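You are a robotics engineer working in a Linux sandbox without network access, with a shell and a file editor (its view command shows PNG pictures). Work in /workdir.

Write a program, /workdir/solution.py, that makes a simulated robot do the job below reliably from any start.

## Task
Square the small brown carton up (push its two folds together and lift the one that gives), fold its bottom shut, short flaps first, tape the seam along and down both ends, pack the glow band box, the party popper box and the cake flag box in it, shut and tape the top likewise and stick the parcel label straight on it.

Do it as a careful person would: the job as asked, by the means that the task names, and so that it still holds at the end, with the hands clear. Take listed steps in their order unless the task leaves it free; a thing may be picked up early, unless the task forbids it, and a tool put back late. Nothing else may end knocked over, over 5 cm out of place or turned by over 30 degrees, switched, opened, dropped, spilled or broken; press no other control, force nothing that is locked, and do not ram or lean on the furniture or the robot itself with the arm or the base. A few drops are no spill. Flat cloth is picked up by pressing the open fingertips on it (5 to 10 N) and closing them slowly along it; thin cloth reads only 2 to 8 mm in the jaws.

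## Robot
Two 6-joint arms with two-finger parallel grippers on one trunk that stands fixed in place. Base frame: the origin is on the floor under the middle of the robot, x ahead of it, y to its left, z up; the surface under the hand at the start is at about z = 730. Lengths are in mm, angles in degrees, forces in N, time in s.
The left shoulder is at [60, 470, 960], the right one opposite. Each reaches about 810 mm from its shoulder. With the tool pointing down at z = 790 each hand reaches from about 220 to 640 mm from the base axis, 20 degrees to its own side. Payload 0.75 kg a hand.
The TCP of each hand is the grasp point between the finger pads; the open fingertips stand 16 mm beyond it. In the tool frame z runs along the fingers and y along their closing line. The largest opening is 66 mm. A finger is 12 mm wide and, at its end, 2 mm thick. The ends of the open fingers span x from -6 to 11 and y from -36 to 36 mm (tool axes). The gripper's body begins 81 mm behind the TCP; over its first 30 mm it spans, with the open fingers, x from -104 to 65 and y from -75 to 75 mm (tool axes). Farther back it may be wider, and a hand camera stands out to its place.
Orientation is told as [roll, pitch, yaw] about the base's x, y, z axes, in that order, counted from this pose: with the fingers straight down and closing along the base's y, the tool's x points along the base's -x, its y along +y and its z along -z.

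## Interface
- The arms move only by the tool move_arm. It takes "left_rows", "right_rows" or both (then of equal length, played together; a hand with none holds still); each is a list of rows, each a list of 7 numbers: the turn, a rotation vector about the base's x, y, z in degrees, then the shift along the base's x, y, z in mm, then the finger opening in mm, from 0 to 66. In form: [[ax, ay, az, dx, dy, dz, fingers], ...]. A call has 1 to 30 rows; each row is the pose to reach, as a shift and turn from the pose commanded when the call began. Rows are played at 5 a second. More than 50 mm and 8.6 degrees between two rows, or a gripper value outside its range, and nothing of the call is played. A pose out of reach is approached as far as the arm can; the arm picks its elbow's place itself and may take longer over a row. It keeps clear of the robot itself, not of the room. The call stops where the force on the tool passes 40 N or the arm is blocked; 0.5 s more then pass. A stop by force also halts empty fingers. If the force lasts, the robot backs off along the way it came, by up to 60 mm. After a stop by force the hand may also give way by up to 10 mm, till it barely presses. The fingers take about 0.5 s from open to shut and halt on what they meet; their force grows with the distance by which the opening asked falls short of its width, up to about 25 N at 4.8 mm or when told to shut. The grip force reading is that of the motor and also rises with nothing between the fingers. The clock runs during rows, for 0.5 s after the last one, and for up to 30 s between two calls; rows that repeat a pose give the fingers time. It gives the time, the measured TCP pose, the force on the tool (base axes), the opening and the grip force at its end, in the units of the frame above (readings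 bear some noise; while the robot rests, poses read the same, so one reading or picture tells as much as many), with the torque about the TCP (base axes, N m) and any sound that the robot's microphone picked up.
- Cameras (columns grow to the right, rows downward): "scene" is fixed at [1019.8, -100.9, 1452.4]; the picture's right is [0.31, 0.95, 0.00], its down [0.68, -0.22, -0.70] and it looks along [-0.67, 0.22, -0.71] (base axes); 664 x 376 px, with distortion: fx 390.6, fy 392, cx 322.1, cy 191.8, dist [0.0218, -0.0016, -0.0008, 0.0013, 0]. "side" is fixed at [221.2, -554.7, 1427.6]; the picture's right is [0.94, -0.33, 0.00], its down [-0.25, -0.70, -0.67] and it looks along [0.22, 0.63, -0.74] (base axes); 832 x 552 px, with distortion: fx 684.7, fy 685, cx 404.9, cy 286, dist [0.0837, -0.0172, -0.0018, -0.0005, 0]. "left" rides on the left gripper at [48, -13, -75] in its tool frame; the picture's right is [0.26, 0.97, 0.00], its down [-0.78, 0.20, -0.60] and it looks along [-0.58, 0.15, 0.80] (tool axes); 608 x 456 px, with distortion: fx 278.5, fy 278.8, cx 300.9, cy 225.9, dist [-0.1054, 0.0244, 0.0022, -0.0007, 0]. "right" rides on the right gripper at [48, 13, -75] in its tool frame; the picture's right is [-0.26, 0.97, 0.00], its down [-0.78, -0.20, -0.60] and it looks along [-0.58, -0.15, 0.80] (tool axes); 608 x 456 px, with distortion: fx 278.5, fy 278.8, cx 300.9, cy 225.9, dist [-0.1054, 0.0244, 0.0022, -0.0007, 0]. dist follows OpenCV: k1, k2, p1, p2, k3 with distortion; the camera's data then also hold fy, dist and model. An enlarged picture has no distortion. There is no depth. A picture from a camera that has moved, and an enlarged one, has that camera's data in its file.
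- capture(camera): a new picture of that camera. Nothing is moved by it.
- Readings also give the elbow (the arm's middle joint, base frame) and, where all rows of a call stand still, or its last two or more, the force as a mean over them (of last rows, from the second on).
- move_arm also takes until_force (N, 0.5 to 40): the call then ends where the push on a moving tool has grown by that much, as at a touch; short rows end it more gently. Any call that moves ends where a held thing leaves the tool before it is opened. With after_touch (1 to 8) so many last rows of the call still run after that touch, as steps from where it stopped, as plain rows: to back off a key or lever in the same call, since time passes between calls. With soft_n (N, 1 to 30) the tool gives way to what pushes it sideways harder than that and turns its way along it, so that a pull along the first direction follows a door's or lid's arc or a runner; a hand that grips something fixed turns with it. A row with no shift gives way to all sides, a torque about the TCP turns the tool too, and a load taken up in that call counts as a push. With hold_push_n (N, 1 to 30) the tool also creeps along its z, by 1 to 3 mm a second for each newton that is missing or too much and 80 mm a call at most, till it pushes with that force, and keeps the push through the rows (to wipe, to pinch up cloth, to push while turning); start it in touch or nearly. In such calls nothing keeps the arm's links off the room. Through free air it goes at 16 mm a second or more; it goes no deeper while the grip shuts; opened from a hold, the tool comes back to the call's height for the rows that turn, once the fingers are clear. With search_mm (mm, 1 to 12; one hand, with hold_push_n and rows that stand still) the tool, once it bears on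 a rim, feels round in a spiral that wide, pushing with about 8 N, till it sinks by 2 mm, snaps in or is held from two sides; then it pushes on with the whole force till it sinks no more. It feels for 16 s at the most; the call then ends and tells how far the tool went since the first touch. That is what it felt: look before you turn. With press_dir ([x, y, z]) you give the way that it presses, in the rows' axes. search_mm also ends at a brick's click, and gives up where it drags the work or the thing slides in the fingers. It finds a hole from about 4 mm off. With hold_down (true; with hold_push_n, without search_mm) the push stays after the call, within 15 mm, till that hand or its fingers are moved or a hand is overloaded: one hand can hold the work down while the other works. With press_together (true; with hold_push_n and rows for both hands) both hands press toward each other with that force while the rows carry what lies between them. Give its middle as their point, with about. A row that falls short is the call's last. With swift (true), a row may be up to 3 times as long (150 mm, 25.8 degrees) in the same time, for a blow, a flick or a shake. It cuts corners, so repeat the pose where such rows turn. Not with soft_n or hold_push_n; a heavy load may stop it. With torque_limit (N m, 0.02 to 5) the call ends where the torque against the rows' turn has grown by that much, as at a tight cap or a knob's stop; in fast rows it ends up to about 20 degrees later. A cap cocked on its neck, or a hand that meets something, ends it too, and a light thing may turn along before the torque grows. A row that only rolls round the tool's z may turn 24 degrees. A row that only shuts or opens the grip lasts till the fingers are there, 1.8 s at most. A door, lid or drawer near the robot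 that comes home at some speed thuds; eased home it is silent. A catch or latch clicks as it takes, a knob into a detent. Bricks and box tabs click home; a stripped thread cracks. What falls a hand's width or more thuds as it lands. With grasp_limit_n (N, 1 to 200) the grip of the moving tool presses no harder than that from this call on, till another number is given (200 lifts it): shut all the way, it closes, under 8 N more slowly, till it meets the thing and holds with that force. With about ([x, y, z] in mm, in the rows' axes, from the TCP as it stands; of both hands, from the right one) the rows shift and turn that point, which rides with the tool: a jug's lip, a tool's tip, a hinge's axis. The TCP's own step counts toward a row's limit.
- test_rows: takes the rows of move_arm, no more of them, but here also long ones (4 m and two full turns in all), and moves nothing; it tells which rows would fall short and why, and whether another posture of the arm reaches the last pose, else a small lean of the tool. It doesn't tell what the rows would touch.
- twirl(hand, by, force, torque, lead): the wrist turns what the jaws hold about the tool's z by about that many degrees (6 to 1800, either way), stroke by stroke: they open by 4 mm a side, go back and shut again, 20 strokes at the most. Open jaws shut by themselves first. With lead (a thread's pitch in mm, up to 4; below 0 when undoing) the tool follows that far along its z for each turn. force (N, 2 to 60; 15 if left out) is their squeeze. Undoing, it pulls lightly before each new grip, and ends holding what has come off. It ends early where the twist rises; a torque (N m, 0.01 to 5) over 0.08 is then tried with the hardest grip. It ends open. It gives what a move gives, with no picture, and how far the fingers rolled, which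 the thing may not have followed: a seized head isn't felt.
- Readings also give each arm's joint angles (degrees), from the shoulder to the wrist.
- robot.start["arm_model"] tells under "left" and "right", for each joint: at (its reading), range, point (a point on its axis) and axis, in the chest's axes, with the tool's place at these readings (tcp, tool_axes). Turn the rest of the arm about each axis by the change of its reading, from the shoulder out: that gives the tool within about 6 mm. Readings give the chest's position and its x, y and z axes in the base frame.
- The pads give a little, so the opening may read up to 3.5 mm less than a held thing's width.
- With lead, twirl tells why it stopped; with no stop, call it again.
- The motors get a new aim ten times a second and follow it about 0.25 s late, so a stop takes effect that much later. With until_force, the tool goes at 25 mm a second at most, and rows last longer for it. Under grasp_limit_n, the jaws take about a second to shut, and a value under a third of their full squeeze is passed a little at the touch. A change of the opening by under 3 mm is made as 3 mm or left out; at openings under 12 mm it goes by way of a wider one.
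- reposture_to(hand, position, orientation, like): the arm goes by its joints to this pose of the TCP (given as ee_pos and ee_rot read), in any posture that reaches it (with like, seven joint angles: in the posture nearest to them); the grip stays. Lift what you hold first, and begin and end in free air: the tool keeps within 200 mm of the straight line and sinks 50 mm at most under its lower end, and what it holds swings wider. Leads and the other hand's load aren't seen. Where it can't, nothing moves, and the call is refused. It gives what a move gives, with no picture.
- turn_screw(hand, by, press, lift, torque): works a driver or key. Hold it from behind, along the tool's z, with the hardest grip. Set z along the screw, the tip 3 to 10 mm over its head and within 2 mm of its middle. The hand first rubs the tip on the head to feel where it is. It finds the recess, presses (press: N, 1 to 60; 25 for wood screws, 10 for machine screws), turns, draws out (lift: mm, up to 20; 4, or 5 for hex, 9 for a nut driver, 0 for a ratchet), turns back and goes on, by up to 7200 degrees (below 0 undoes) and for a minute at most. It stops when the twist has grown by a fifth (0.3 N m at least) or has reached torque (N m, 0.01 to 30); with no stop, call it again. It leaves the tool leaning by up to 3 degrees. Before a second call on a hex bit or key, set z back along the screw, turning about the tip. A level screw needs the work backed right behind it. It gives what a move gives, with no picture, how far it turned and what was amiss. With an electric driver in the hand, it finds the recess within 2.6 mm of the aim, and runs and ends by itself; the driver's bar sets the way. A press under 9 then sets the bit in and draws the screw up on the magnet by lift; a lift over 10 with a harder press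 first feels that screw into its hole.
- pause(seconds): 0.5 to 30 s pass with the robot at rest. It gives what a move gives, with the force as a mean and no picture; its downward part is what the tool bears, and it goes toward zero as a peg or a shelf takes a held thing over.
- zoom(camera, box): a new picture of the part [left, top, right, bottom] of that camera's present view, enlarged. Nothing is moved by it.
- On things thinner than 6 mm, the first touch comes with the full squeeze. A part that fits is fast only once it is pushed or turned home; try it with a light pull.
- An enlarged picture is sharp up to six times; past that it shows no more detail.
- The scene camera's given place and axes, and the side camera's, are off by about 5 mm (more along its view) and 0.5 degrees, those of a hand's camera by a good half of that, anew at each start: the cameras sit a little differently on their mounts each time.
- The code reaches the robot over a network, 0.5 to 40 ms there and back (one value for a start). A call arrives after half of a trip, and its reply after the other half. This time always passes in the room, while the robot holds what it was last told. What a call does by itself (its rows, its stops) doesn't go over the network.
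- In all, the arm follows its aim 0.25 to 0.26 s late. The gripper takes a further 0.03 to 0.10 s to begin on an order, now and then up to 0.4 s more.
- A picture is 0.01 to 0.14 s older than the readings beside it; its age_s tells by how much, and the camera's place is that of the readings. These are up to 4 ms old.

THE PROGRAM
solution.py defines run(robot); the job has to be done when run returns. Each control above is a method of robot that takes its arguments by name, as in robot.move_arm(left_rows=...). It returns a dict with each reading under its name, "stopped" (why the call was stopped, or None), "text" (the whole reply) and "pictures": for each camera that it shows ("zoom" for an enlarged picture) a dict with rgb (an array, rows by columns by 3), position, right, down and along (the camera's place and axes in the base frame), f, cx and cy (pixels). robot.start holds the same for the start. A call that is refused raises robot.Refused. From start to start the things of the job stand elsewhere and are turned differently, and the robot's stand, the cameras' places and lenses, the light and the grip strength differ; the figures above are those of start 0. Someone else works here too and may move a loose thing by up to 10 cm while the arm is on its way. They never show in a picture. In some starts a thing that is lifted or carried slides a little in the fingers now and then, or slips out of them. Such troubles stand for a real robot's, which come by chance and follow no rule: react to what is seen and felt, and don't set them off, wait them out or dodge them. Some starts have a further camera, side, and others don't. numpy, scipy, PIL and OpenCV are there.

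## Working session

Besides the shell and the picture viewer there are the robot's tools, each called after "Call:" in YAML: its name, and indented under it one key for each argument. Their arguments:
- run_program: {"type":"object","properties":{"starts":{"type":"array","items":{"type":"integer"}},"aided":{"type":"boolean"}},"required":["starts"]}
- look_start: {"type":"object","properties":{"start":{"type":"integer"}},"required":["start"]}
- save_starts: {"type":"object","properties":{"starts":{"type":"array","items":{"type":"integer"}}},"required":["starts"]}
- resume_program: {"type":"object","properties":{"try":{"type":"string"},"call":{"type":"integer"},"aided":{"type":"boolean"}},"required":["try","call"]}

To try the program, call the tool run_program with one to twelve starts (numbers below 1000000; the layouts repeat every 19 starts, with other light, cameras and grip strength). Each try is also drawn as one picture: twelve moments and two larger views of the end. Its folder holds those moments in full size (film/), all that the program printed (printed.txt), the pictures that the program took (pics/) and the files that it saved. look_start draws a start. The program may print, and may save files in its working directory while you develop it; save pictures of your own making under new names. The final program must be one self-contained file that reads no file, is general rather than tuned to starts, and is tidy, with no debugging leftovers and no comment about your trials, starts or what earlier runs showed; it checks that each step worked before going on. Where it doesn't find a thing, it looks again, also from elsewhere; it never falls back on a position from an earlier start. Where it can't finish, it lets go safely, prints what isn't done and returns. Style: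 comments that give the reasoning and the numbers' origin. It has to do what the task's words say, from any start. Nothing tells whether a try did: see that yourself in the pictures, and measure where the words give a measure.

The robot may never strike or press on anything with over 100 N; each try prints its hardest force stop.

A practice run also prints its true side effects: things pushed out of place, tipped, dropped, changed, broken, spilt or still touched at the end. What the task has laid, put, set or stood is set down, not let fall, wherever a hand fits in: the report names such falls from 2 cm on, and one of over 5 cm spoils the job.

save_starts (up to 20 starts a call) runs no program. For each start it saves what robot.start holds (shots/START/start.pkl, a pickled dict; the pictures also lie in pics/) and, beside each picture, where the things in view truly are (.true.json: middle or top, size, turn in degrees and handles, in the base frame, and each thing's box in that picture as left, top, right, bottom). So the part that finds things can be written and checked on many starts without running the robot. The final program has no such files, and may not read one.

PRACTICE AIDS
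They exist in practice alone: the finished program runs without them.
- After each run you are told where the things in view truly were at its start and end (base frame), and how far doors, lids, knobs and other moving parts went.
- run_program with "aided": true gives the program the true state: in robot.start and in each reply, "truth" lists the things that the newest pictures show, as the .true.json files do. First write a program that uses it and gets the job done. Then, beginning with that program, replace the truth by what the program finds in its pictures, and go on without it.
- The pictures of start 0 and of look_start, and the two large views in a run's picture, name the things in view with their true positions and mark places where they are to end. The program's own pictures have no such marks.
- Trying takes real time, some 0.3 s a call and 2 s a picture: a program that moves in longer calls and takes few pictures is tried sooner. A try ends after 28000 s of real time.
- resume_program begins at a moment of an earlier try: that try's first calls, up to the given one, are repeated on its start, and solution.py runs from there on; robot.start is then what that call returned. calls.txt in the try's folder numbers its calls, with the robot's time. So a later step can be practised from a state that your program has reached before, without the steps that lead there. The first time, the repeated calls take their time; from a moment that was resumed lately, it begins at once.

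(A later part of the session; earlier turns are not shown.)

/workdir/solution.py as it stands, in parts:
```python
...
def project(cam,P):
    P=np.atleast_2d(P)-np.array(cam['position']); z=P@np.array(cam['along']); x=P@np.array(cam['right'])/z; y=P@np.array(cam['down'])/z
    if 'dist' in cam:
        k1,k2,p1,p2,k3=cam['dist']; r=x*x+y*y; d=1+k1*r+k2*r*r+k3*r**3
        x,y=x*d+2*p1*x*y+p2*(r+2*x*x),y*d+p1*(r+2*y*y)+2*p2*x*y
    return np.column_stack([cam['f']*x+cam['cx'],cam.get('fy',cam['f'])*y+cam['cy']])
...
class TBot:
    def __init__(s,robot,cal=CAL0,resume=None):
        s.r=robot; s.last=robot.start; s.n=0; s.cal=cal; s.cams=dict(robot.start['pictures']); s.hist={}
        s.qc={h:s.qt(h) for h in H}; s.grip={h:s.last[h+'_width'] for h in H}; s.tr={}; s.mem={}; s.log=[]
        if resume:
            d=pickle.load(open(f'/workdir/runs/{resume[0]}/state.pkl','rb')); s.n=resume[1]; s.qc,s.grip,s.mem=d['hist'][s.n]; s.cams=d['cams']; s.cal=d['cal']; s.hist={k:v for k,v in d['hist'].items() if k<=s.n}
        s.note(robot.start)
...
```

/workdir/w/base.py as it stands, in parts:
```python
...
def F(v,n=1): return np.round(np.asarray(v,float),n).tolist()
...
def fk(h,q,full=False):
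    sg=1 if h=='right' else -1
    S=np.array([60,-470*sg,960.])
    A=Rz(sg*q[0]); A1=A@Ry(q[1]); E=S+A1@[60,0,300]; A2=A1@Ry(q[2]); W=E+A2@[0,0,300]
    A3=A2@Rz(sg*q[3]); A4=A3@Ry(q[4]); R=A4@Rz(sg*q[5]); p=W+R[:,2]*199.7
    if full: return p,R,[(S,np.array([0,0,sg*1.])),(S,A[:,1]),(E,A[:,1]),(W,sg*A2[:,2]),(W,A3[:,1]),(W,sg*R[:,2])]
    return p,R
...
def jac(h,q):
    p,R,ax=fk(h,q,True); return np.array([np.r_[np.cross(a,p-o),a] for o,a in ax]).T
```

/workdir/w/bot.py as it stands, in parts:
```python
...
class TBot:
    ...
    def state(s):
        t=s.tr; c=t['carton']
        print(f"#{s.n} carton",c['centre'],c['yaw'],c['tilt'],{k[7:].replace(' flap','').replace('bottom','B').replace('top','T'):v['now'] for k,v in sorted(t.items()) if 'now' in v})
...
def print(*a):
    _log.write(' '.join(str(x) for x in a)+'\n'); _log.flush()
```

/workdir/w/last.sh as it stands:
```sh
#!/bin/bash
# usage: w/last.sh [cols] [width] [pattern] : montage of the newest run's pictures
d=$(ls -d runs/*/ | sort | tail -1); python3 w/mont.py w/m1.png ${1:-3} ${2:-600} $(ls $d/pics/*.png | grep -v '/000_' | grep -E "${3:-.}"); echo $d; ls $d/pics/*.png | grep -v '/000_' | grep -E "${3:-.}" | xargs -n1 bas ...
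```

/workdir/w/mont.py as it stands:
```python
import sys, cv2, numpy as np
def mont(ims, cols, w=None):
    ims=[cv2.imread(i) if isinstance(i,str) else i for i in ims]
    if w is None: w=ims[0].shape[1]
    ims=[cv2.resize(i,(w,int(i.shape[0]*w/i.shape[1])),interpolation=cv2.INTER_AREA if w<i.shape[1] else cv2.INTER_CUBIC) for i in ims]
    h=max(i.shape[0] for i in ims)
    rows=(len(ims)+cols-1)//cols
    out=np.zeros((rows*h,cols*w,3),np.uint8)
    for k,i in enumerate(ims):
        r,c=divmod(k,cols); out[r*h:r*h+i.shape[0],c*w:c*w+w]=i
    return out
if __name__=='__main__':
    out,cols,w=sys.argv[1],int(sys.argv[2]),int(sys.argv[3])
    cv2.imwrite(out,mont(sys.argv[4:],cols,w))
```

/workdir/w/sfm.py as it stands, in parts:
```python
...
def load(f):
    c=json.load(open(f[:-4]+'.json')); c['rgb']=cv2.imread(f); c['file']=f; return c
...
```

View /workdir/start0/pics/000_side.png

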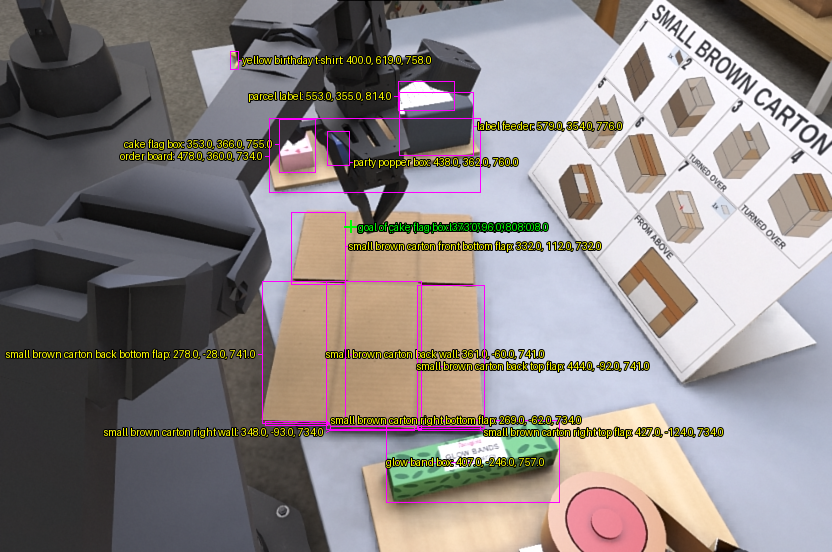

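```bash
cd /workdir && python3 -c "
import json
d=json.load(open('shots/0/pics/000_side.true.json'))
for t in (d if isinstance(d,list) else d.get('things',d)): print(t)
"; cat runs/011_start0/log.txt | cut -c1-260 | head -60
```

```text
{'name': 'small brown carton', 'centre': [415.0, 80.0, 732.0], 'size': [220.0, 101.0, 4.0], 'yaw': -111.0, 'tilt': 0, 'foot_top_z': [730.0, 733.0]}
{'name': 'glow band box', 'centre': [407.0, -246.0, 757.0], 'size': [180.0, 36.0, 36.0], 'yaw': -5.0, 'tilt': 0, 'foot_top_z': [739.0, 775.0], 'box': [386, 420, 559, 502]}
{'name': 'small brown carton inside', 'top': [373.0, 96.0, 808.0], 'size': [208.0, 138.0], 'yaw': -111.0}
{'name': 'party popper box', 'centre': [438.0, 362.0, 760.0], 'size': [110.0, 52.0, 42.0], 'yaw': -93.0, 'tilt': 0, 'foot_top_z': [739.0, 781.0], 'box': [327, 131, 349, 165]}
{'name': 'cake flag box', 'centre': [353.0, 366.0, 755.0], 'size': [95.0, 50.0, 32.0], 'yaw': -93.0, 'tilt': 0, 'foot_top_z': [739.0, 771.0], 'box': [279, 119, 315, 172]}
{'name': 'parcel label', 'centre': [553.0, 355.0, 814.0], 'size': [76.0, 114.0, 0.0], 'yaw': -93.0, 'tilt': 0, 'foot_top_z': [813.0, 815.0], 'box': [398, 81, 454, 110]}
{'name': 'small brown carton back wall', 'centre': [361.0, -60.0, 741.0], 'moves': 'turns', 'axis': [-0.93, 0.36, 0.0], 'pivot': [321.0, -163.0, 739.0], 'now': 178.0, 'shut_open': [90.0, 0.0], 'box': [326, 281, 421, 429]}
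{'name': 'small brown carton right wall', 'centre': [348.0, -93.0, 734.0], 'moves': 'turns', 'axis': [-0.93, 0.36, 0.0], 'pivot': [375.0, -23.0, 733.0], 'now': 2.0, 'shut_open': [90.0, 0.0], 'box': [330, 426, 414, 430]}
{'name': 'small brown carton back bottom flap', 'centre': [278.0, -28.0, 741.0], 'handles': [[237.0, -51.0, 741.0]], 'moves': 'turns', 'axis': [-0.36, -0.93, 0.0], 'pivot': [314.0, -42.0, 741.0], 'now': 0.0, 'shut_open': [90.0, 0.0], 'box': [262, 281, 345, 423]}
{'name': 'small brown carton back top flap', 'centre': [444.0, -92.0, 741.0], 'handles': [[472.0, -103.0, 741.0]], 'moves': 'turns', 'axis': [0.36, 0.93, 0.0], 'pivot': [408.0, -78.0, 741.0], 'now': 0.0, 'shut_open': [90.0, 0.0], 'box': [417, 285, 484, 428]}
{'name': 'small brown carton right bottom flap', 'centre': [269.0, -62.0, 734.0], 'handles': [[250.0, -29.0, 734.0]], 'moves': 'turns', 'axis': [0.36, 0.93, -0.03], 'pivot': [305.0, -76.0, 734.0], 'now': -0.0, 'shut_open': [90.0, 0.0], 'box': [265, 421, 327, 425]}
{'name': 'small brown carton right top flap', 'centre': [427.0, -124.0, 734.0], 'handles': [[455.0, -134.0, 734.0]], 'moves': 'turns', 'axis': [-0.36, -0.93, 0.03], 'pivot': [392.0, -110.0, 734.0], 'now': -0.0, 'shut_open': [90.0, 0.0], 'box': [418, 426, 480, 430]}
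{'name': 'order board', 'centre': [478.0, 360.0, 734.0], 'size': [160.0, 340.0, 9.0], 'yaw': -93.0, 'tilt': 0, 'foot_top_z': [730.0, 739.0], 'box': [269, 118, 480, 192]}
{'name': 'label feeder', 'centre': [579.0, 354.0, 776.0], 'size': [120.0, 118.0, 75.0], 'yaw': -93.0, 'tilt': 0, 'foot_top_z': [739.0, 814.0], 'box': [399, 92, 473, 155]}
{'name': 'yellow birthday t-shirt', 'centre': [400.0, 619.0, 758.0], 'corners': [[385.0, 508.0, 741.0], [517.0, 571.0, 738.0], [405.0, 718.0, 768.0], [309.0, 697.0, 743.0]], 'top_z': 803.0, 'own_corners': [[337.0, 637.0, 732.0], [366.0, 550.0, 732.0], [396.0, 523.0, 731.0], [356.0, 701.0, 731.0]], 'lies_open': 0.2, 'neck': [500.0, 598.0, 732.0], 'box': [230, 51, 238, 69]}
{'name': 'small brown carton front bottom flap', 'centre': [332.0, 112.0, 732.0], 'handles': [[317.0, 156.0, 732.0]], 'moves': 'turns', 'axis': [0.36, 0.93, 0.0], 'pivot': [368.0, 98.0, 732.0], 'now': 0.0, 'shut_open': [90.0, 0.0], 'box': [291, 212, 345, 284]}
```

```bash
cd /workdir && ls runs/002_start4/pics runs/003_start0/pics runs/011_start0 runs/011_start0/pics | head -100; cat runs/011_start0/printed.txt | cut -c1-250 | head -50
```

```text
runs/002_start4/pics:
000_left.json
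000_left.png
000_right.json
000_right.png
000_scene.json
000_scene.png
000_side.json
000_side.png
001_zoom.json
001_zoom.png
002_zoom.json
002_zoom.png
003_zoom.json
003_zoom.png
004_zoom.json
004_zoom.png
005_zoom.json
005_zoom.png
007_right.json
007_right.png

runs/003_start0/pics:
000_left.json
000_left.png
000_right.json
000_right.png
000_scene.json
000_scene.png
000_side.json
000_side.png
001_zoom.json
001_zoom.png
002_zoom.json
002_zoom.png
003_zoom.json
003_zoom.png
007_right.json
007_right.png
008_zoom.json
008_zoom.png
014_right.json
014_right.png
015_zoom.json
015_zoom.png
021_right.json
021_right.png
022_zoom.json
022_zoom.png
029_right.json
029_right.png
030_zoom.json
030_zoom.png
033_right.json
033_right.png
034_zoom.json
034_zoom.png

runs/011_start0:
calls.txt
film
film.png
log.txt
pics
printed.txt
solution.py
state.pkl

runs/011_start0/pics:
000_left.json
000_left.png
000_right.json
000_right.png
000_scene.json
000_scene.png
000_side.json
000_side.png
```

```bash
cd /workdir && cat runs/011_start0/calls.txt | cut -c1-200; cat runs/011_start0/log.txt | head; ls runs/010_start0; cat runs/010_start0/log.txt | cut -c1-250; python3 w/mont.py w/m1.png 3 550 runs/002_start4/pics/00[1-5]_zoom.png
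```

```text
1 1.7 s reposture_to
2 2.9 s reposture_to
3 5.0 s move_arm
4 5.7 s move_arm
5 8.4 s move_arm
6 9.1 s move_arm
7 11.8 s move_arm
8 12.6 s move_arm
9 16.0 s move_arm
10 16.9 s move_arm
11 19.4 s move_arm
12 20.3 s move_arm
13 23.4 s move_arm
14 24.1 s move_arm
15 26.9 s move_arm
16 27.6 s move_arm
17 32.9 s move_arm
18 33.6 s move_arm
19 37.1 s move_arm
20 38.0 s move_arm
21 40.1 s move_arm
22 41.0 s move_arm
23 43.8 s move_arm
24 44.5 s move_arm
25 50.2 s move_arm
26 51.1 s move_arm
27 53.7 s move_arm
28 54.4 s move_arm
29 57.3 s move_arm
30 58.1 s move_arm
31 62.4 s move_arm
32 63.2 s move_arm
33 67.7 s move_arm
34 68.5 s move_arm
35 72.8 s move_arm
36 73.5 s move_arm
37 77.8 s move_arm
38 78.5 s move_arm
39 82.5 s move_arm
40 83.2 s move_arm
41 86.2 s move_arm
42 86.9 s move_arm
43 88.8 s move_arm
44 89.5 s move_arm
45 93.7 s move_arm
46 94.5 s move_arm
47 100.2 s move_arm
48 100.9 s move_arm
49 103.5 s move_arm
50 104.2 s move_arm
51 108.1 s move_arm
52 109.0 s move_arm
53 111.3 s move_arm
54 112.2 s move_arm
55 114.8 s move_arm
56 115.5 s move_arm
57 119.2 s move_arm
58 119.9 s move_arm
59 124.4 s move_arm
60 125.1 s move_arm
61 128.2 s move_arm
62 129.0 s move_arm
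calls.txt
film
film.png
pics
printed.txt
solution.py
state.pklcat: runs/010_start0/log.txt: No such file or directory
```

View /workdir/w/m1.png

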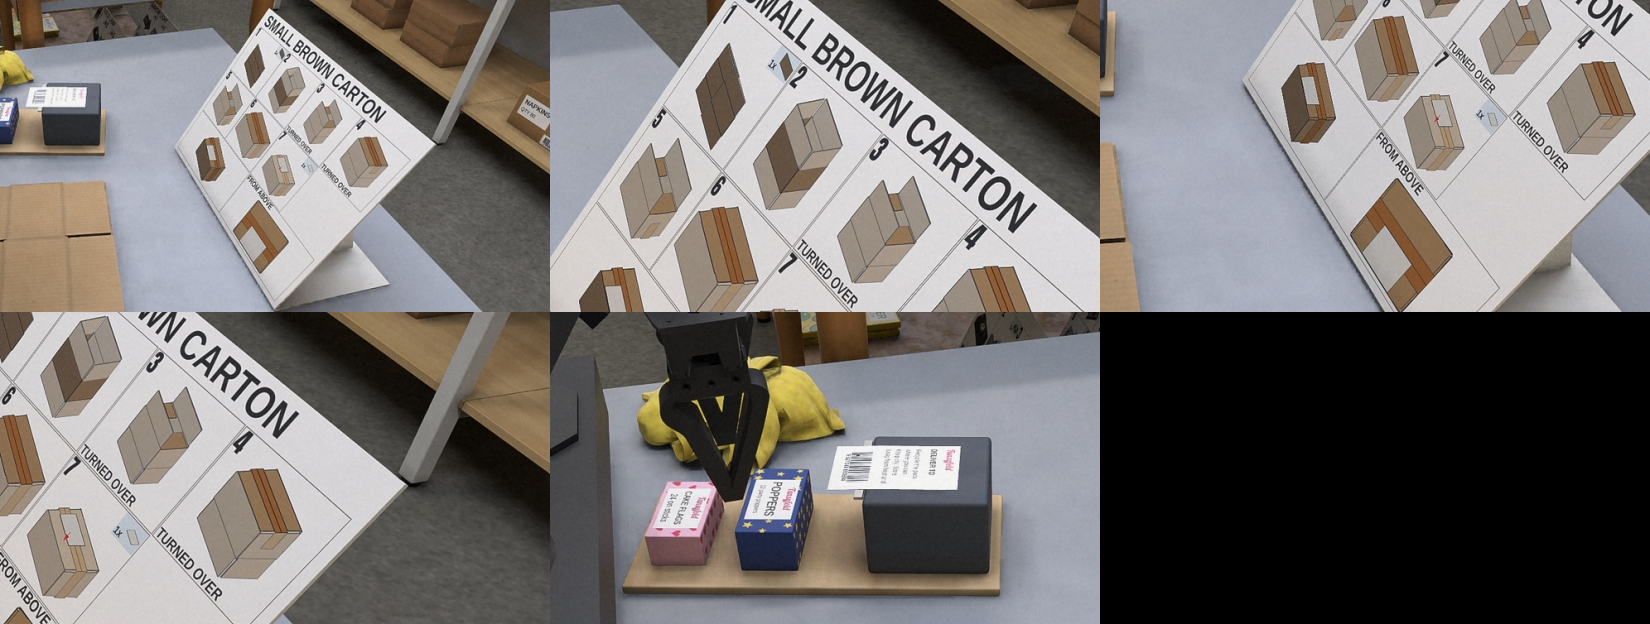

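```bash
cd /workdir && cat w/an3.py | head -50; cat > w/an4.py <<'E'
exec(open('/workdir/w/base.py').read())
for run in ('011_start0','011_start7'):
    d=pickle.load(open(f'/workdir/runs/{run}/state.pkl','rb')); cal=d['cal']
    for h in('left','right'):
        E=[];T=[];Q=[]
        for hh,n,qs,qm,Fo,M in d['log']:
            if hh!=h: continue
            J=jac(h,qm-cal[h]['off']); tau=J[:3].T@Fo/1000+J[3:].T@np.array(M); E.append(qm-qs[-1]); T.append(tau); Q.append(qm)
        E=np.array(E);T=np.array(T)
        for j in range(6):
            A=np.c_[E[:,j],np.ones(len(E))]; x=np.linalg.lstsq(A,T[:,j],rcond=None)[0]
            print(run,h,j,len(E),'K',F(x,3),'res',F((A@x-T[:,j]).std(),3),'tau sd',F(T[:,j].std(),3))
E
python3 w/an4.py
```

```text
exec(open('w/base.py').read())
import glob
np.set_printoptions(linewidth=200,suppress=True,precision=2)
exec(open('w/an2.py').read().split('def gtorque')[1].split('D={}')[0].join(['def gtorque','']))
L=[l for d in glob.glob('runs/011*') for l in pickle.load(open(d+'/state.pkl','rb'))['log']]
e=np.array([l[3]-l[2][-1] for l in L]); g=np.array([gtorque(l[0],l[3]) for l in L]); dq=np.array([l[2][-1]-l[2][max(0,len(l[2])-3)] for l in L])
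tau=np.array([jac(l[0],l[3])[:3].T@l[4]/1000+jac(l[0],l[3])[3:].T@l[5] for l in L])
tauF=np.array([jac(l[0],l[3])[:3].T@l[4]/1000 for l in L])
rad=np.array([[np.hypot(*(ax[k][0]-ax[0][0])[:2]) for k in(2,3)]+[np.hypot(*(p-ax[0][0])[:2])] for p,R,ax in [fk(l[0],l[3],True) for l in L]])
print('g1 vs radii',np.linalg.lstsq(np.c_[rad[:,1]/1000,np.ones(len(g))],g[:,1],rcond=None)[0])
for j in range(6):
    for sg in(1,-1):
        m=sg*dq[:,j]>1.2; A=np.c_[np.ones(len(e)),g[:,j]*(j in(1,2,3,4))][m]; c=np.linalg.lstsq(A,e[m,j],rcond=None)[0]
        print(j,sg,m.sum(),'mean %.2f'%e[m,j].mean(),c,'rms %.2f'%np.std(A@c-e[m,j]),'tau %.2f+-%.2f'%(tau[m,j].mean(),tau[m,j].std()),'tauF %.2f+-%.2f'%(tauF[m,j].mean(),tauF[m,j].std()))
# pressing test
for d in('runs/010_start0',):
    for l in pickle.load(open(d+'/state.pkl','rb'))['log'][:6]:
        J=jac(l[0],l[3]); print(l[0],l[1],l[3]-l[2][-1],J[:3].T@l[4]/1000+J[3:].T@l[5])
011_start0 left 0 60 K [1.055, -0.032] res 0.26 tau sd 0.35
011_start0 left 1 60 K [0.146, 0.221] res 0.746 tau sd 0.754
011_start0 left 2 60 K [4.358, -1.319] res 1.26 tau sd 2.35
011_start0 left 3 60 K [0.072, 0.015] res 0.142 tau sd 0.144
011_start0 left 4 60 K [0.201, 0.089] res 1.338 tau sd 1.339
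011_start0 left 5 60 K [0.058, 0.001] res 0.041 tau sd 0.048
011_start0 right 0 60 K [0.712, 0.116] res 0.263 tau sd 0.306
011_start0 right 1 60 K [0.2, 0.291] res 0.958 tau sd 0.969
011_start0 right 2 60 K [4.597, -1.666] res 1.115 tau sd 2.669
011_start0 right 3 60 K [0.093, -0.036] res 0.17 tau sd 0.173
011_start0 right 4 60 K [0.112, 0.209] res 1.405 tau sd 1.406
011_start0 right 5 60 K [0.002, -0.007] res 0.045 tau sd 0.045
011_start7 left 0 60 K [0.709, 0.029] res 0.373 tau sd 0.404
011_start7 left 1 60 K [0.045, 0.326] res 0.897 tau sd 0.898
011_start7 left 2 60 K [5.109, -1.425] res 1.395 tau sd 2.826
011_start7 left 3 60 K [-0.035, 0.01] res 0.147 tau sd 0.147
011_start7 left 4 60 K [0.265, 0.134] res 1.533 tau sd 1.535
011_start7 left 5 60 K [-0.003, 0.002] res 0.042 tau sd 0.042
011_start7 right 0 60 K [0.666, 0.066] res 0.314 tau sd 0.353
011_start7 right 1 60 K [0.322, 0.127] res 0.873 tau sd 0.916
011_start7 right 2 60 K [4.21, -1.519] res 1.007 tau sd 2.476
011_start7 right 3 60 K [-0.012, -0.057] res 0.159 tau sd 0.159
011_start7 right 4 60 K [-0.467, 0.217] res 1.372 tau sd 1.381
011_start7 right 5 60 K [0.026, -0.011] res 0.039 tau sd 0.041
```

```bash
cd /workdir && cat > w/an4.py <<'E'
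exec(open('/workdir/w/base.py').read())
import glob
np.set_printoptions(linewidth=200,suppress=True,precision=2)
L=[l for d in glob.glob('runs/011*') for l in pickle.load(open(d+'/state.pkl','rb'))['log']]
e=np.array([l[3]-l[2][-1] for l in L]); Fo=np.array([l[4] for l in L]); M=np.array([l[5] for l in L])
Js=[jac(l[0],l[3]) for l in L]; rad=np.array([np.hypot(*(lambda ax:ax[3][0]-ax[0][0])(fk(l[0],l[3],True)[2])[:2]) for l in L])
tF=np.array([J[:3].T@f/1000 for J,f in zip(Js,Fo)]); tM=np.array([J[3:].T@m for J,m in zip(Js,M)])
for j in range(6):
    A=np.c_[tF[:,j],tM[:,j],np.ones(len(e)),rad/1000]; c=np.linalg.lstsq(A,e[:,j],rcond=None)[0]; print(j,c,'res',(A@c-e[:,j]).std().round(3),e[:,j].std().round(3))
# F as least squares of K e over all six joints
from scipy.optimize import least_squares
def pred(x,w):
    out=[]
    for J,ee,r in zip(Js,e,rad):
        tau=x[:6]*ee-x[6:12]-np.r_[0,x[12],x[13],0,0,0]*r/1000
        out.append(np.linalg.lstsq(J[:3].T/1000,tau,rcond=None)[0])
    return np.array(out)
r=least_squares(lambda x:(pred(x,0)-Fo).ravel(),np.r_[np.ones(6)*3,np.zeros(8)]); print(r.x,np.sqrt((r.fun**2).mean()),Fo.std(0))
E
python3 w/an4.py
```

```text
0 [ 0.31  0.71 -0.02 -0.  ] res 0.195 0.225
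1 [ 0.21  0.49  1.57 -2.53] res 0.747 0.781
2 [0.17 0.26 0.33 0.05] res 0.238 0.503
3 [-0.06  2.31  0.25 -0.69] res 0.306 0.341
4 [ 0.01  1.08  0.12 -0.17] res 0.223 0.331
5 [ 0.    1.97 -0.32  0.86] res 0.411 0.425
[  1.17   1.19   4.62   1.11   1.    44.97  -0.12   1.61   4.94   0.12   0.36   5.46  -2.61 -11.47] 2.2184370056282257 [6.1  4.51 2.62]
```

```bash
cd /workdir && cat > w/core.py <<'E'
import numpy as np, cv2
from scipy.spatial.transform import Rotation
from scipy.optimize import least_squares

HANDS = ('left', 'right')
X, Y, Z = np.eye(3)
DOWN = np.diag([-1., 1, -1])
TABLE = 730.


class Trouble(Exception):
    """A step that did not work and cannot be mended."""


def turn(vector):
    return Rotation.from_rotvec(np.asarray(vector, float), degrees=True).as_matrix()


def rotvec(R):
    return Rotation.from_matrix(R).as_rotvec(degrees=True)


def Rx(a):
    c, s = cos(a), sin(a)
    return np.array([[1, 0, 0], [0, c, -s], [0, s, c]])


def Ry(a):
    c, s = cos(a), sin(a)
    return np.array([[c, 0, s], [0, 1, 0], [-s, 0, c]])


def Rz(a):
    c, s = cos(a), sin(a)
    return np.array([[c, -s, 0], [s, c, 0], [0, 0, 1]])


def cos(a):
    return np.cos(np.radians(a))


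def sin(a):
    return np.sin(np.radians(a))


def atan2(y, x):
    return np.degrees(np.arctan2(y, x))


def wrap(a, period=360.):
    return (a + period / 2) % period - period / 2


def norm(v):
    return float(np.linalg.norm(v))


def unit(v):
    return np.asarray(v, float) / norm(v)


def vec(*values):
    return np.array(values, float)


def heading(az):
    return vec(cos(az), sin(az), 0)


def lean(az, tilt, roll=0.):
    return Rz(az) @ Ry(-tilt) @ DOWN @ Rz(roll)


def tool(z, y):
    z = unit(z)
    y = unit(y - z * (z @ y))
    return np.column_stack([np.cross(y, z), y, z])


SIGN = {'left': -1, 'right': 1}
LIMITS = np.array([[-175, 175], [-104, 70], [2, 178], [-175, 175], [-105, 126], [-175, 175]], float)
UPPER, KINK, FORE, HAND = np.hypot(60, 300), atan2(60, 300), 300., 199.7


def shoulder(h):
    return vec(60, -470 * SIGN[h], 960)


def links(h, q):
    s = SIGN[h]
    upper = Rz(s * q[0]) @ Ry(q[1])
    fore = upper @ Ry(q[2])
    elbow = shoulder(h) + upper @ vec(60, 0, 300)
    wrist = elbow + FORE * fore[:, 2]
    R = fore @ Rz(s * q[3]) @ Ry(q[4]) @ Rz(s * q[5])
    return elbow, wrist, wrist + HAND * R[:, 2], R


def forward(h, q):
    return links(h, q)[2:]


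def inverse(h, p, R, near=None):
    s = SIGN[h]
    w = p - HAND * R[:, 2] - shoulder(h)
    c = (w @ w - UPPER ** 2 - FORE ** 2) / (2 * UPPER * FORE)
    if abs(c) > 1:
        return None
    bend, waist = np.degrees(np.arccos(c)), atan2(w[1], w[0])
    rise = atan2(np.hypot(w[0], w[1]), w[2]) - atan2(FORE * sin(bend), UPPER + FORE * c)
    M = (Rz(waist) @ Ry(rise + bend)).T @ R
    q = vec(s * waist, rise - KINK, bend + KINK, s * atan2(M[1, 2], M[0, 2]),
            np.degrees(np.arccos(np.clip(M[2, 2], -1, 1))), s * atan2(M[2, 1], -M[2, 0]))
    if near is None:
        return q
    options = [q, q * vec(1, 1, 1, 1, -1, 1) + vec(0, 0, 0, 180, 0, 180)]
    options = [near + wrap(o - near) for o in options]
    return min(options, key=lambda o: np.abs(o - near).sum())


def margin(q):
    return -180. if q is None else float(min((q - LIMITS[:, 0]).min(), (LIMITS[:, 1] - q).min()))


class Arms:
    def __init__(self, robot):
        self.robot, self.last = robot, robot.start
        self.offset = {h: np.zeros(6) for h in HANDS}
        self.grip = {h: self.last[h + '_width'] for h in HANDS}
        self.aim, self.sent, self.sense, self.trim = {}, {}, {}, {}
        for h in HANDS:
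            self.adopt(h)

    def call(self, name, **arguments):
        self.last = getattr(self.robot, name)(**arguments)
        return self.last

    def reading(self, h):
        coarse = np.delete(np.array(self.last[h + '_joint angles'], float), 2)
        R = Rotation.from_euler('xyz', self.last[h + '_ee_rot'], degrees=True).as_matrix() @ DOWN
        fine = inverse(h, np.array(self.last[h + '_ee_pos'], float), R, coarse)
        return coarse if fine is None or np.abs(fine - coarse).max() > .5 else fine

    def joints(self, h):
        return self.reading(h) + self.offset[h]

    def pose(self, h):
        return forward(h, self.joints(h))

    def goal(self, h):
        return forward(h, self.aim[h])

    def error(self, h):
        return self.pose(h)[0] - self.goal(h)[0]

    def width(self, h):
        return self.last[h + '_width']

    def adopt(self, h):
        self.aim[h], self.sent[h] = self.joints(h), self.reading(h)
        self.sense[h], self.trim[h] = np.zeros(6), np.zeros(6)

    def lag(self, h, q, sense):
        out = np.hypot(*(links(h, q)[1] - shoulder(h))[:2])
        middle = vec(0, .11 + .0023 * out, .385, 0, .075, 0)
        band = vec(.205, .62 + .00077 * out, .505, .3, .295, .3)
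        return middle - sense * band + self.trim[h]

    def jump(self, h, p, R):
        q = inverse(h, p, R)
        if margin(q) < 2:
            raise Trouble(f'the {h} arm does not reach {np.round(p)}')
        self.jump_joints(h, q)

    def jump_joints(self, h, q):
        sense = np.sign(q - self.aim[h])
        sent = q - self.offset[h] - self.lag(h, q, sense)
        p, R = forward(h, sent)
        self.call('reposture_to', hand=h, position=p.tolist(), like=np.insert(sent, 2, 0).tolist(),
                  orientation=Rotation.from_matrix(R @ DOWN).as_euler('xyz', degrees=True).tolist())
        self.aim[h], self.sent[h], self.sense[h] = q, sent, sense

    def plan(self, way, step, twist):
        hands = [h for h in HANDS if any(h in stop for stop in way)]
        now = {h: (*self.goal(h), self.grip[h]) for h in hands}
        q, rows = dict(self.aim), []
        for stop in way:
            to = {h: [a if b is None else b for a, b in zip(now[h], (*stop.get(h, ()), None, None, None))] for h in hands}
            spin = {h: rotvec(to[h][1] @ now[h][1].T) for h in hands}
            count = int(max(max(norm(to[h][0] - now[h][0]) / step, norm(spin[h]) / twist) for h in hands) - 1e-6) + 1
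            for t in np.arange(1, count + 1) / count:
                for h in hands:
                    p = now[h][0] + t * (to[h][0] - now[h][0])
                    q[h] = inverse(h, p, turn(t * spin[h]) @ now[h][1], q[h])
                    if q[h] is None or margin(q[h] - self.offset[h]) < 1:
                        raise Trouble(f'the {h} arm does not reach {np.round(p)} {q[h]}')
                rows.append({h: (q[h], now[h][2] + t * (to[h][2] - now[h][2])) for h in hands})
            now = to
        return rows

    def play(self, rows, **options):
        hands = list(rows[0])
        aim, sent, sense, steps = dict(self.aim), dict(self.sent), dict(self.sense), []
        for row in rows:
            before = dict(sent)
            for h, (q, _) in row.items():
                sense[h] = np.clip(sense[h] + (q - aim[h]) / .05, -1, 1)
                aim[h], sent[h] = q, q - self.offset[h] - self.lag(h, q, sense[h])
            ends = [(forward(h, before[h]), forward(h, sent[h])) for h in hands]
            parts = int(max(max(norm(b[0] - a[0]) / 49, norm(rotvec(b[1] @ a[1].T)) / 8.4) for a, b in ends)) + 1
            for t in np.arange(1, parts + 1) / parts:
                steps.append({h: (aim[h], before[h] + t * (sent[h] - before[h]), sense[h], row[h][1]) for h in hands})
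        for first in range(0, len(steps), 30):
            batch, arguments = steps[first:first + 30], {}
            for h in hands:
                p0, R0 = forward(h, self.sent[h])
                poses = [(*forward(h, s[h][1]), s[h][3]) for s in batch]
                arguments[h + '_rows'] = [np.r_[rotvec(R @ R0.T), p - p0, g].tolist() for p, R, g in poses]
                self.aim[h], self.sent[h], self.sense[h], self.grip[h] = batch[-1][h]
            if self.call('move_arm', **arguments, **options)['stopped']:
                for h in hands:
                    self.adopt(h)
                return False
        return True

    def move(self, way, step=40., twist=7., **options):
        return self.play(self.plan(way, step, twist), **options)

    def go(self, h, p=None, R=None, g=None, **options):
        return self.move([{h: (p, R, g)}], **options)

    def shift(self, h, by, **options):
        return self.go(h, self.goal(h)[0] + by, **options)

    def settle(self, *hands, within=.8, tries=4):
        for _ in range(tries):
            off = [h for h in hands if norm(self.error(h)) > within]
            if not off:
                break
            for h in off:
                miss = self.aim[h] - self.joints(h)
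                back = (miss * self.sense[h] < 0) & (np.abs(miss) > .04)
                self.trim[h] = self.trim[h] - np.where(back, .5, 1) * miss * ((miss * self.sense[h] >= 0) | back)
                self.sense[h] = np.where(back, np.sign(miss), self.sense[h])
            self.play([{h: (self.aim[h], self.grip[h]) for h in off}])
E
cat > w/dev.py <<'E'
import pickle, os, sys, json, copy, time
_log=open('log.txt','w') if os.getcwd().startswith('/workdir/runs') else sys.stdout
def print(*a):
    _log.write(' '.join(str(x) for x in a)+'\n'); _log.flush()
def F(v,n=1): return np.round(np.asarray(v,float),n).tolist()
CAL0={'right':dict(off=np.array([0.33,0.25,-0.48,-2.8,0.79,-1.61]),dt=np.array([.75,-.17,-1.75]),dr=np.array([-.12,.15,0])),
      'left':dict(off=np.array([-.36,-.09,-.24,1.88,-1.42,-.19]),dt=np.array([2.26,-1.6,-2.97]),dr=np.array([-.07,.25,0]))}
def project_(cam,P):
    P=np.atleast_2d(P)-np.array(cam['position']); z=P@np.array(cam['along']); x=P@np.array(cam['right'])/z; y=P@np.array(cam['down'])/z
    if 'dist' in cam:
        k1,k2,p1,p2,k3=cam['dist']; r=x*x+y*y; d=1+k1*r+k2*r*r+k3*r**3
        x,y=x*d+2*p1*x*y+p2*(r+2*x*x),y*d+p1*(r+2*y*y)+2*p2*x*y
    return np.column_stack([cam['f']*x+cam['cx'],cam.get('fy',cam['f'])*y+cam['cy']])
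class Dev(Arms):
    def __init__(s,robot,resume=None,cal=CAL0):
        s.n=0; s.tr={}; s.hist={}; s.mem={}; s.cams=dict(robot.start['pictures'])
        super().__init__(robot)
        if cal:
            s.offset={h:cal[h]['off'] for h in HANDS}
            for h in HANDS: s.adopt(h)
        if resume:
            d=pickle.load(open(f'/workdir/runs/{resume[0]}/state.pkl','rb')); s.n=resume[1]; s.cams=d['cams']
            s.__dict__.update(copy.deepcopy(d['hist'][s.n])); s.hist={k:v for k,v in d['hist'].items() if k<=s.n}
        s.note(robot.start)
    def note(s,r):
        for t in r.get('truth',[]): s.tr[t['name'].replace('small brown ','')]=t
    def save(s):
        s.hist[s.n]=copy.deepcopy({k:getattr(s,k) for k in('aim','sent','sense','trim','grip','offset','mem','tr')})
        pickle.dump(dict(hist=s.hist,cams=s.cams),open('state.pkl','wb'))
    def call(s,name,**a):
        r=getattr(s.robot,name)(**a); s.n+=1; s.note(r)
        if name not in('capture','zoom'):
            s.last=r
            if r['stopped']: print(f'#{s.n} STOPPED',r['stopped'])
            for l in r['text'].split('\n'):
                if 'ound' in l or 'hear' in l: print(f'#{s.n} SOUND',l[:200])
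        s.save(); return r
    def jump_joints(s,h,q): super().jump_joints(h,q); s.save()
    def play(s,rows,**k): r=super().play(rows,**k); s.save(); return r
    def show(s,tag='',hs=HANDS):
        L=s.last
        for h in hs:
            p,R=s.pose(h); pc,Rc=s.goal(h)
            print(f"#{s.n} {tag} {h[0]} p={F(p,0)} e={F(p-pc)} er={F(rotvec(R@Rc.T))} F={F(L[h+'_contact_force'],0)} w={L[h+'_width']} q={[int(v) for v in s.joints(h)]}".replace('.0,',',').replace('.0]',']').replace(', ',','))
    def cap(s,c): return s.call('capture',camera=c)['pictures'][c]
    def see(s,c,P,r):
        cam=s.cams[c]; u=project_(cam,P)[0]; k=r*cam['f']/((np.array(P)-cam['position'])@cam['along']); H,W=cam['rgb'].shape[:2]
        return s.call('zoom',camera=c,box=[int(v) for v in(max(0,u[0]-k),max(0,u[1]-k*H/W),min(W,u[0]+k),min(H,u[1]+k*H/W))])['pictures']['zoom']
    def wait(s,t): s.call('pause',seconds=t)
    def state(s,tag=''):
        t=s.tr; c=t['carton']; nm=lambda k:''.join(w[0] for w in k.split()[1:]).upper().replace('WALL','W')
        print(f"#{s.n} {tag} carton {F(c['centre'],0)} yaw {c['yaw']} tilt {c['tilt']}",' '.join(f"{nm(k)}={v['now']:.0f}" for k,v in sorted(t.items()) if 'now' in v))
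def tip(P,R,at=(0,0,16)): return np.array(P,float)-R@np.array(at,float),R
E
cat > w/mk.sh <<'E'
#!/bin/sh
cd /workdir; cat w/core.py w/dev.py $(for f in "$@"; do echo w/$f.py; done) > solution.py; python3 -c "import ast;ast.parse(open('solution.py').read())"
E
chmod +x w/mk.sh; cat w/last.sh
cat > w/e7.py <<'E'
def run(robot):
    b=Dev(robot); C=vec(415,80,730); az=69; u=heading(az)
    Rl=lean(az+180,30); Rr=lean(az,25,90)
    L=C+110*u; F0=C-260*u
    LT=(11,0,16); RT=(0,0,16)
    def both(l,r,**k): return b.move([{'left':(*tip(l,Rl,LT),50),'right':(*tip(r,Rr,RT),0)}],**k)
    def st(t): b.see('scene',C-70*u+40*Z,260); b.state(t); b.show(t)
    b.jump('left',*tip(L+25*u+150*Z,Rl)); b.jump('right',*tip(F0-12*u+150*Z,Rr)); b.show('jump')
    both(L+25*u+30*Z,F0-12*u+30*Z); b.show('above'); b.settle(*HANDS); b.show('settled')
    both(L+25*u+2*Z,F0-12*u+2*Z,step=10); st('down'); b.settle(*HANDS); b.show('settled')
    both(L+15*u+2*Z,F0+3*u+2*Z,step=4); st('near')
    both(L+13*u+2*Z,F0+10*u+2*Z,step=4); st('push'); b.see('side',F0,60)
    for a in (8,15,25,40,60,80,90):
        P=C-110*u+138*(-cos(a)*u+sin(a)*Z)+0*Z
        Rr=lean(az,25+min(a,60)*.5,90); Rl=lean(az+180,30+a*.25)
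        both(L+12*u+2*Z,P,step=10); st(f'a{a}')
    b.shift('right',-40*u,step=10); st('back'); b.shift('right',-40*u,step=10); b.wait(5); st('back')
E
w/mk.sh e7
```

```text
#!/bin/bash
# usage: w/last.sh [cols] [width] [pattern] : montage of the newest run's pictures
d=$(ls -d runs/*/ | sort | tail -1); python3 w/mont.py w/m1.png ${1:-3} ${2:-600} $(ls $d/pics/*.png | grep -v '/000_' | grep -E "${3:-.}"); echo $d; ls $d/pics/*.png | grep -v '/000_' | grep -E "${3:-.}" | xargs -n1 basename | tr '\n' ' '
```

Call:
run_program:
  starts: [0]
  aided: true

```text
start 0: the program ran to its end; ended at 32 s after 37 calls; force stops 1, the hardest at 42 N; side effects: ship label is still touched; picture: runs/012_start0/film.png
truly, at the start (base frame, mm): small brown carton middle [415.0, 80.0, 732.0], turned -111.0 degrees; glow band box middle [407.0, -246.0, 757.0], turned -5.0 degrees; small brown carton inside top [373.0, 96.0, 808.0], turned -111.0 degrees; party popper box middle [438.0, 362.0, 760.0], turned -93.0 degrees; cake flag box middle [353.0, 366.0, 755.0], turned -93.0 degrees; parcel label middle [553.0, 355.0, 814.0], turned -93.0 degrees; small brown carton back wall middle [361.0, -60.0, 741.0], turned to 178.0 degrees (shut 90.0, open 0.0); small brown carton right wall middle [348.0, -93.0, 734.0], turned to 2.0 degrees (shut 90.0, open 0.0); small brown carton back bottom flap middle [278.0, -28.0, 741.0], turned to 0.0 degrees (shut 90.0, open 0.0); small brown carton back top flap middle [444.0, -92.0, 741.0], turned to 0.0 degrees (shut 90.0, open 0.0); small brown carton right bottom flap middle [269.0, -62.0, 734.0], turned to -0.0 degrees (shut 90.0, open 0.0); small brown carton right top flap middle [427.0, -124.0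, 734.0], turned to -0.0 degrees (shut 90.0, open 0.0); order board middle [478.0, 360.0, 734.0], turned -93.0 degrees; label feeder middle [579.0, 354.0, 776.0], turned -93.0 degrees; yellow birthday t-shirt middle [400.0, 619.0, 758.0], its own corners (two of the hem, then the upper outer ends) [[337.0, 637.0, 732.0], [366.0, 550.0, 732.0], [396.0, 523.0, 731.0], [356.0, 701.0, 731.0]], the middle of its top edge [500.0, 598.0, 732.0], 20% lying open; small brown carton front bottom flap middle [332.0, 112.0, 732.0], turned to 0.0 degrees (shut 90.0, open 0.0)
truly, at the end (base frame, mm): small brown carton middle [423.0, 97.0, 732.0], turned -111.0 degrees; glow band box middle [408.0, -247.0, 757.0], turned -5.0 degrees; small brown carton inside top [381.0, 113.0, 808.0], turned -111.0 degrees; party popper box middle [438.0, 362.0, 760.0], turned -93.0 degrees; cake flag box middle [353.0, 366.0, 755.0], turned -93.0 degrees; parcel label middle [553.0, 355.0, 814.0], turned -93.0 degrees; small brown carton left wall middle [435.0, 129.0, 738.0], turned to 2.0 degrees (shut 90.0, open 0.0); small brown carton left top flap middle [515.0, 99.0, 738.0], turned to 0.0 degrees (shut 90.0, open 0.0); small brown carton left bottom flap middle [356.0, 160.0, 738.0], turned to 0.0 degrees (shut 90.0, open 0.0); small brown carton front top flap middle [505.0, 65.0, 732.0], turned to 0.0 degrees (shut 90.0, open 0.0); small brown carton front bottom flap middle [340.0, 129.0, 732.0], turned to 0.0 degrees (shut 90.0, open 0.0); small brown carton right wall middle [356.0, -76.0, 734.0], turned to 2.0 degrees (shut 90.0, open 0.0); small brown carton back wall middle [368.0, -43.0, 741.0], turned to 178.0 degrees (shut 90.0, open 0.0); order board middle [478.0, 360.0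, 734.0], turned -93.0 degrees; small brown carton right bottom flap middle [277.0, -45.0, 734.0], turned to -0.1 degrees (shut 90.0, open 0.0); small brown carton right top flap middle [435.0, -107.0, 734.0], turned to -0.1 degrees (shut 90.0, open 0.0)
truly, parts that move: small brown carton back wall turns from 90 (shut) to 0 (open) degrees: 178 at the start, 178 to 178 on the way, 178 at the end; small brown carton right wall turns from 90 (shut) to 0 (open) degrees: 2 at the start, 2 to 2 on the way, 2 at the end; small brown carton back bottom flap turns from 90 (shut) to 0 (open) degrees: 0 at the start, 0 to 0.1 on the way, 0.1 at the end; small brown carton back top flap turns from 90 (shut) to 0 (open) degrees: 0 at the start, 0 to 0.1 on the way, 0.1 at the end; small brown carton right bottom flap turns from 90 (shut) to 0 (open) degrees: -0 at the start, -0.1 to -0 on the way, -0.1 at the end; small brown carton right top flap turns from 90 (shut) to 0 (open) degrees: -0 at the start, -0.1 to -0 on the way, -0.1 at the end; small brown carton front bottom flap turns from 90 (shut) to 0 (open) degrees: 0 at the start, 0 to 0 on the way, 0 at the end; small brown carton left wall turns from 90 (shut) to 0 (open) degrees: 2 at the start, 2 to 2 on the way, 2 at the end
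```

```bash
cd /workdir && cat runs/012_start0/log.txt | cut -c1-200; w/last.sh 4 450 '00[1-9]|01[0-9]|02'
```

```text
#2 jump l p=[468,212,894] e=[1.5,-1.2,0.3] er=[-0.2,-0.3,-0.1] F=[-9,3,3] w=66.0 q=[20,29,85,32,68,-103]
#2 jump r p=[316,-180,895] e=[0.7,0.2,0.6] er=[-0.1,-0.2,0.3] F=[7,7,-1] w=66.0 q=[43,1,125,20,31,48]
#3 above l p=[461,203,779] e=[-1.6,-1.6,-0.6] er=[0,-0,-0.2] F=[3,-0,3] w=50.0 q=[21,41,89,37,55,-112]
#3 above r p=[317,-180,774] e=[2.3,-0.1,-0.3] er=[-0.2,-0.1,0.3] F=[2,1,2] w=0.0 q=[42,21,129,59,12,7]
#7 settled l p=[465,205,781] e=[1.7,0.2,2.1] er=[-0.1,-0.1,0.1] F=[-1,-1,-6] w=50.0 q=[21,41,88,37,55,-112]
#7 settled r p=[314,-181,775] e=[-1.3,-0.3,0.3] er=[0.2,0.1,-0.1] F=[-5,-5,4] w=0.0 q=[43,20,130,61,12,5]
#9 down carton [415.0, 80.0, 732.0] yaw -111.0 tilt 0 BBF=0 BTF=0 BW=178 FBF=0 FTF=0 LBF=0 LTF=0 LW=2 RBF=-0 RTF=-0 RW=2
#9 down l p=[467,205,754] e=[3.7,0.3,3.1] er=[-0.3,-0.5,0.1] F=[-9,3,4] w=50.0 q=[21,44,88,38,53,-115]
#9 down r p=[314,-178,749] e=[-0.7,2.7,3] er=[0.4,-0.5,0.3] F=[-4,-4,7] w=0.0 q=[43,25,129,86,10,-19]
#13 settled l p=[464,205,752] e=[1,0.2,0.9] er=[-0.2,0.1,-0.1] F=[-2,0,-3] w=50.0 q=[21,44,88,38,53,-115]
#13 settled r p=[315,-179,747] e=[0,1,1] er=[0.3,-0.1,0.2] F=[-2,8,9] w=0.0 q=[43,26,129,85,10,-19]
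#14 STOPPED stopped in row 4 (right hand): the force on the tool passed its limit at 42 N (the readings are from after the stop); the commanded pose is now the measured one
#15 near carton [418.0, 87.0, 732.0] yaw -111.0 tilt 0 BBF=0 BTF=0 BW=178 FBF=0 FTF=0 LBF=0 LTF=0 LW=2 RBF=-0 RTF=-0 RW=2
#15 near l p=[461,196,752] e=[0,0,0] er=[0,0,0] F=[-7,2,0] w=50.0 q=[22,44,88,38,52,-113]
#15 near r p=[320,-173,747] e=[0,0,0] er=[0,0,0] F=[3,3,-1] w=0.0 q=[43,26,128,78,10,-10]
#17 push carton [419.0, 89.0, 732.0] yaw -111.0 tilt 0 BBF=0 BTF=0 BW=178 FBF=0 FTF=0 LBF=0 LTF=0 LW=2 RBF=-0 RTF=-0 RW=2
#17 push l p=[463,195,753] e=[4.1,2.1,1.4] er=[-0.4,-0.6,0] F=[6,2,-1] w=50.0 q=[22,44,88,39,52,-114]
#17 push r p=[325,-163,749] e=[2,-3.6,2.6] er=[-0.4,-0.3,-0.7] F=[-7,-13,7] w=0.0 q=[44,27,125,68,10,0]
#20 a8 carton [421.0, 93.0, 737.0] yaw -111.0 tilt 3 BBF=0 BTF=0 BW=178 FBF=0 FTF=0 LBF=0 LTF=0 LW=2 RBF=-0 RTF=-0 RW=2
#20 a8 l p=[465,194,757] e=[6.2,1.3,5.3] er=[-0.7,-1.2,0.3] F=[-1,1,1] w=50.0 q=[21,44,88,41,53,-117]
#20 a8 r p=[327,-160,765] e=[3.1,-2,1.7] er=[-0.4,0.1,-0.2] F=[5,5,-7] w=0.0 q=[43,25,127,83,11,-15]
#22 a15 carton [423.0, 97.0, 732.0] yaw -111.0 tilt 0 BBF=0 BTF=0 BW=178 FBF=0 FTF=0 LBF=0 LTF=0 LW=2 RBF=-0 RTF=-0 RW=2
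#22 a15 l p=[467,193,762] e=[8.2,-1,10.4] er=[-0.8,-1.6,0.2] F=[-9,4,3] w=50.0 q=[21,44,88,43,54,-118]
#22 a15 r p=[328,-156,783] e=[3.1,-1.2,3.8] er=[0,-0.1,-0.3] F=[6,6,-7] w=0.0 q=[43,22,129,95,13,-28]
#24 a25 carton [423.0, 97.0, 732.0] yaw -111.0 tilt 0 BBF=0 BTF=0 BW=178 FBF=0 FTF=0 LBF=0 LTF=0 LW=2 RBF=-0 RTF=-0 RW=2
#24 a25 l p=[467,192,762] e=[8.1,-2,10.6] er=[-0.9,-1.4,0.2] F=[-7,2,3] w=50.0 q=[20,45,87,46,55,-121]
#24 a25 r p=[329,-150,806] e=[2,-1.8,4.6] er=[0.1,-0.3,-0.4] F=[6,6,-4] w=0.0 q=[42,19,130,107,16,-39]
#26 a40 carton [423.0, 97.0, 732.0] yaw -111.0 tilt 0 BBF=0 BTF=0 BW=178 FBF=0 FTF=0 LBF=0 LTF=0 LW=2 RBF=-0 RTF=-0 RW=2
#26 a40 l p=[469,194,762] e=[9.4,-1.7,11] er=[-0.7,-1.8,0.5] F=[-5,1,3] w=50.0 q=[18,46,87,49,57,-124]
#26 a40 r p=[336,-134,834] e=[2,-1.6,3.7] er=[-0,-0.4,-0.4] F=[6,6,-6] w=0.0 q=[42,16,131,119,20,-50]
#28 a60 carton [423.0, 97.0, 732.0] yaw -111.0 tilt 0 BBF=0 BTF=0 BW=178 FBF=0 FTF=0 LBF=0 LTF=0 LW=2 RBF=-0 RTF=-0 RW=2
#28 a60 l p=[468,196,761] e=[7.6,-1.2,9.8] er=[-0.5,-1.4,0.6] F=[-9,3,4] w=50.0 q=[17,48,87,54,60,-128]
#28 a60 r p=[348,-100,863] e=[2.1,-1,4.3] er=[0.1,-0,-0.4] F=[-6,-6,3] w=0.0 q=[43,17,128,130,27,-59]
#30 a80 carton [423.0, 97.0, 732.0] yaw -111.0 tilt 0 BBF=0 BTF=0 BW=178 FBF=0 FTF=0 LBF=0 LTF=0 LW=2 RBF=-0 RTF=-0 RW=2
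#30 a80 l p=[469,198,761] e=[8,-0.8,10.8] er=[-0.8,-1.4,0.7] F=[-10,2,4] w=50.0 q=[15,50,86,58,64,-132]
#30 a80 r p=[363,-59,878] e=[1.2,-1.3,2.9] er=[0,-0.2,-0.2] F=[-5,-6,2] w=0.0 q=[46,20,119,123,21,-49]
#32 a90 carton [423.0, 97.0, 732.0] yaw -111.0 tilt 0 BBF=0 BTF=0 BW=178 FBF=0 FTF=0 LBF=0 LTF=0 LW=2 RBF=-0 RTF=-0 RW=2
#32 a90 l p=[469,198,762] e=[8.4,-2,11.3] er=[-0.8,-1.3,1] F=[-7,2,4] w=50.0 q=[14,51,85,60,66,-133]
#32 a90 r p=[373,-36,881] e=[1.7,-1.3,3.4] er=[-0.1,-0.2,-0.2] F=[-5,-7,2] w=0.0 q=[48,22,113,119,19,-43]
#34 back carton [423.0, 97.0, 732.0] yaw -111.0 tilt 0 BBF=0 BTF=0 BW=178 FBF=0 FTF=0 LBF=0 LTF=0 LW=2 RBF=-0 RTF=-0 RW=2
#34 back l p=[470,198,762] e=[8.7,-1.9,11.4] er=[-0.8,-1.4,0.8] F=[-6,1,4] w=50.0 q=[14,51,85,60,66,-133]
#34 back r p=[360,-74,879] e=[3.4,-1.4,2.1] er=[0.2,-0.1,-0.7] F=[7,7,-4] w=0.0 q=[45,18,122,125,22,-51]
#37 back carton [423.0, 97.0, 732.0] yaw -111.0 tilt 0 BBF=0 BTF=0 BW=178 FBF=0 FTF=0 LBF=0 LTF=0 LW=2 RBF=-0 RTF=-0 RW=2
#37 back l p=[470,197,762] e=[8.8,-2,11.6] er=[-0.9,-1.4,0.9] F=[-4,1,3] w=50.0 q=[14,51,85,60,66,-133]
#37 back r p=[344,-113,882] e=[2.3,-2.9,5.2] er=[0.3,-0.2,-0.4] F=[4,4,-6] w=0.0 q=[42,13,130,125,26,-54]
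runs/012_start0/
010_zoom.png 017_zoom.png 019_zoom.png 020_zoom.png 023_zoom.png 025_zoom.png 027_zoom.png 029_zoom.png 031_zoom.png 034_zoom.png 036_zoom.png 038_zoom.png 042_zoom.png 
```

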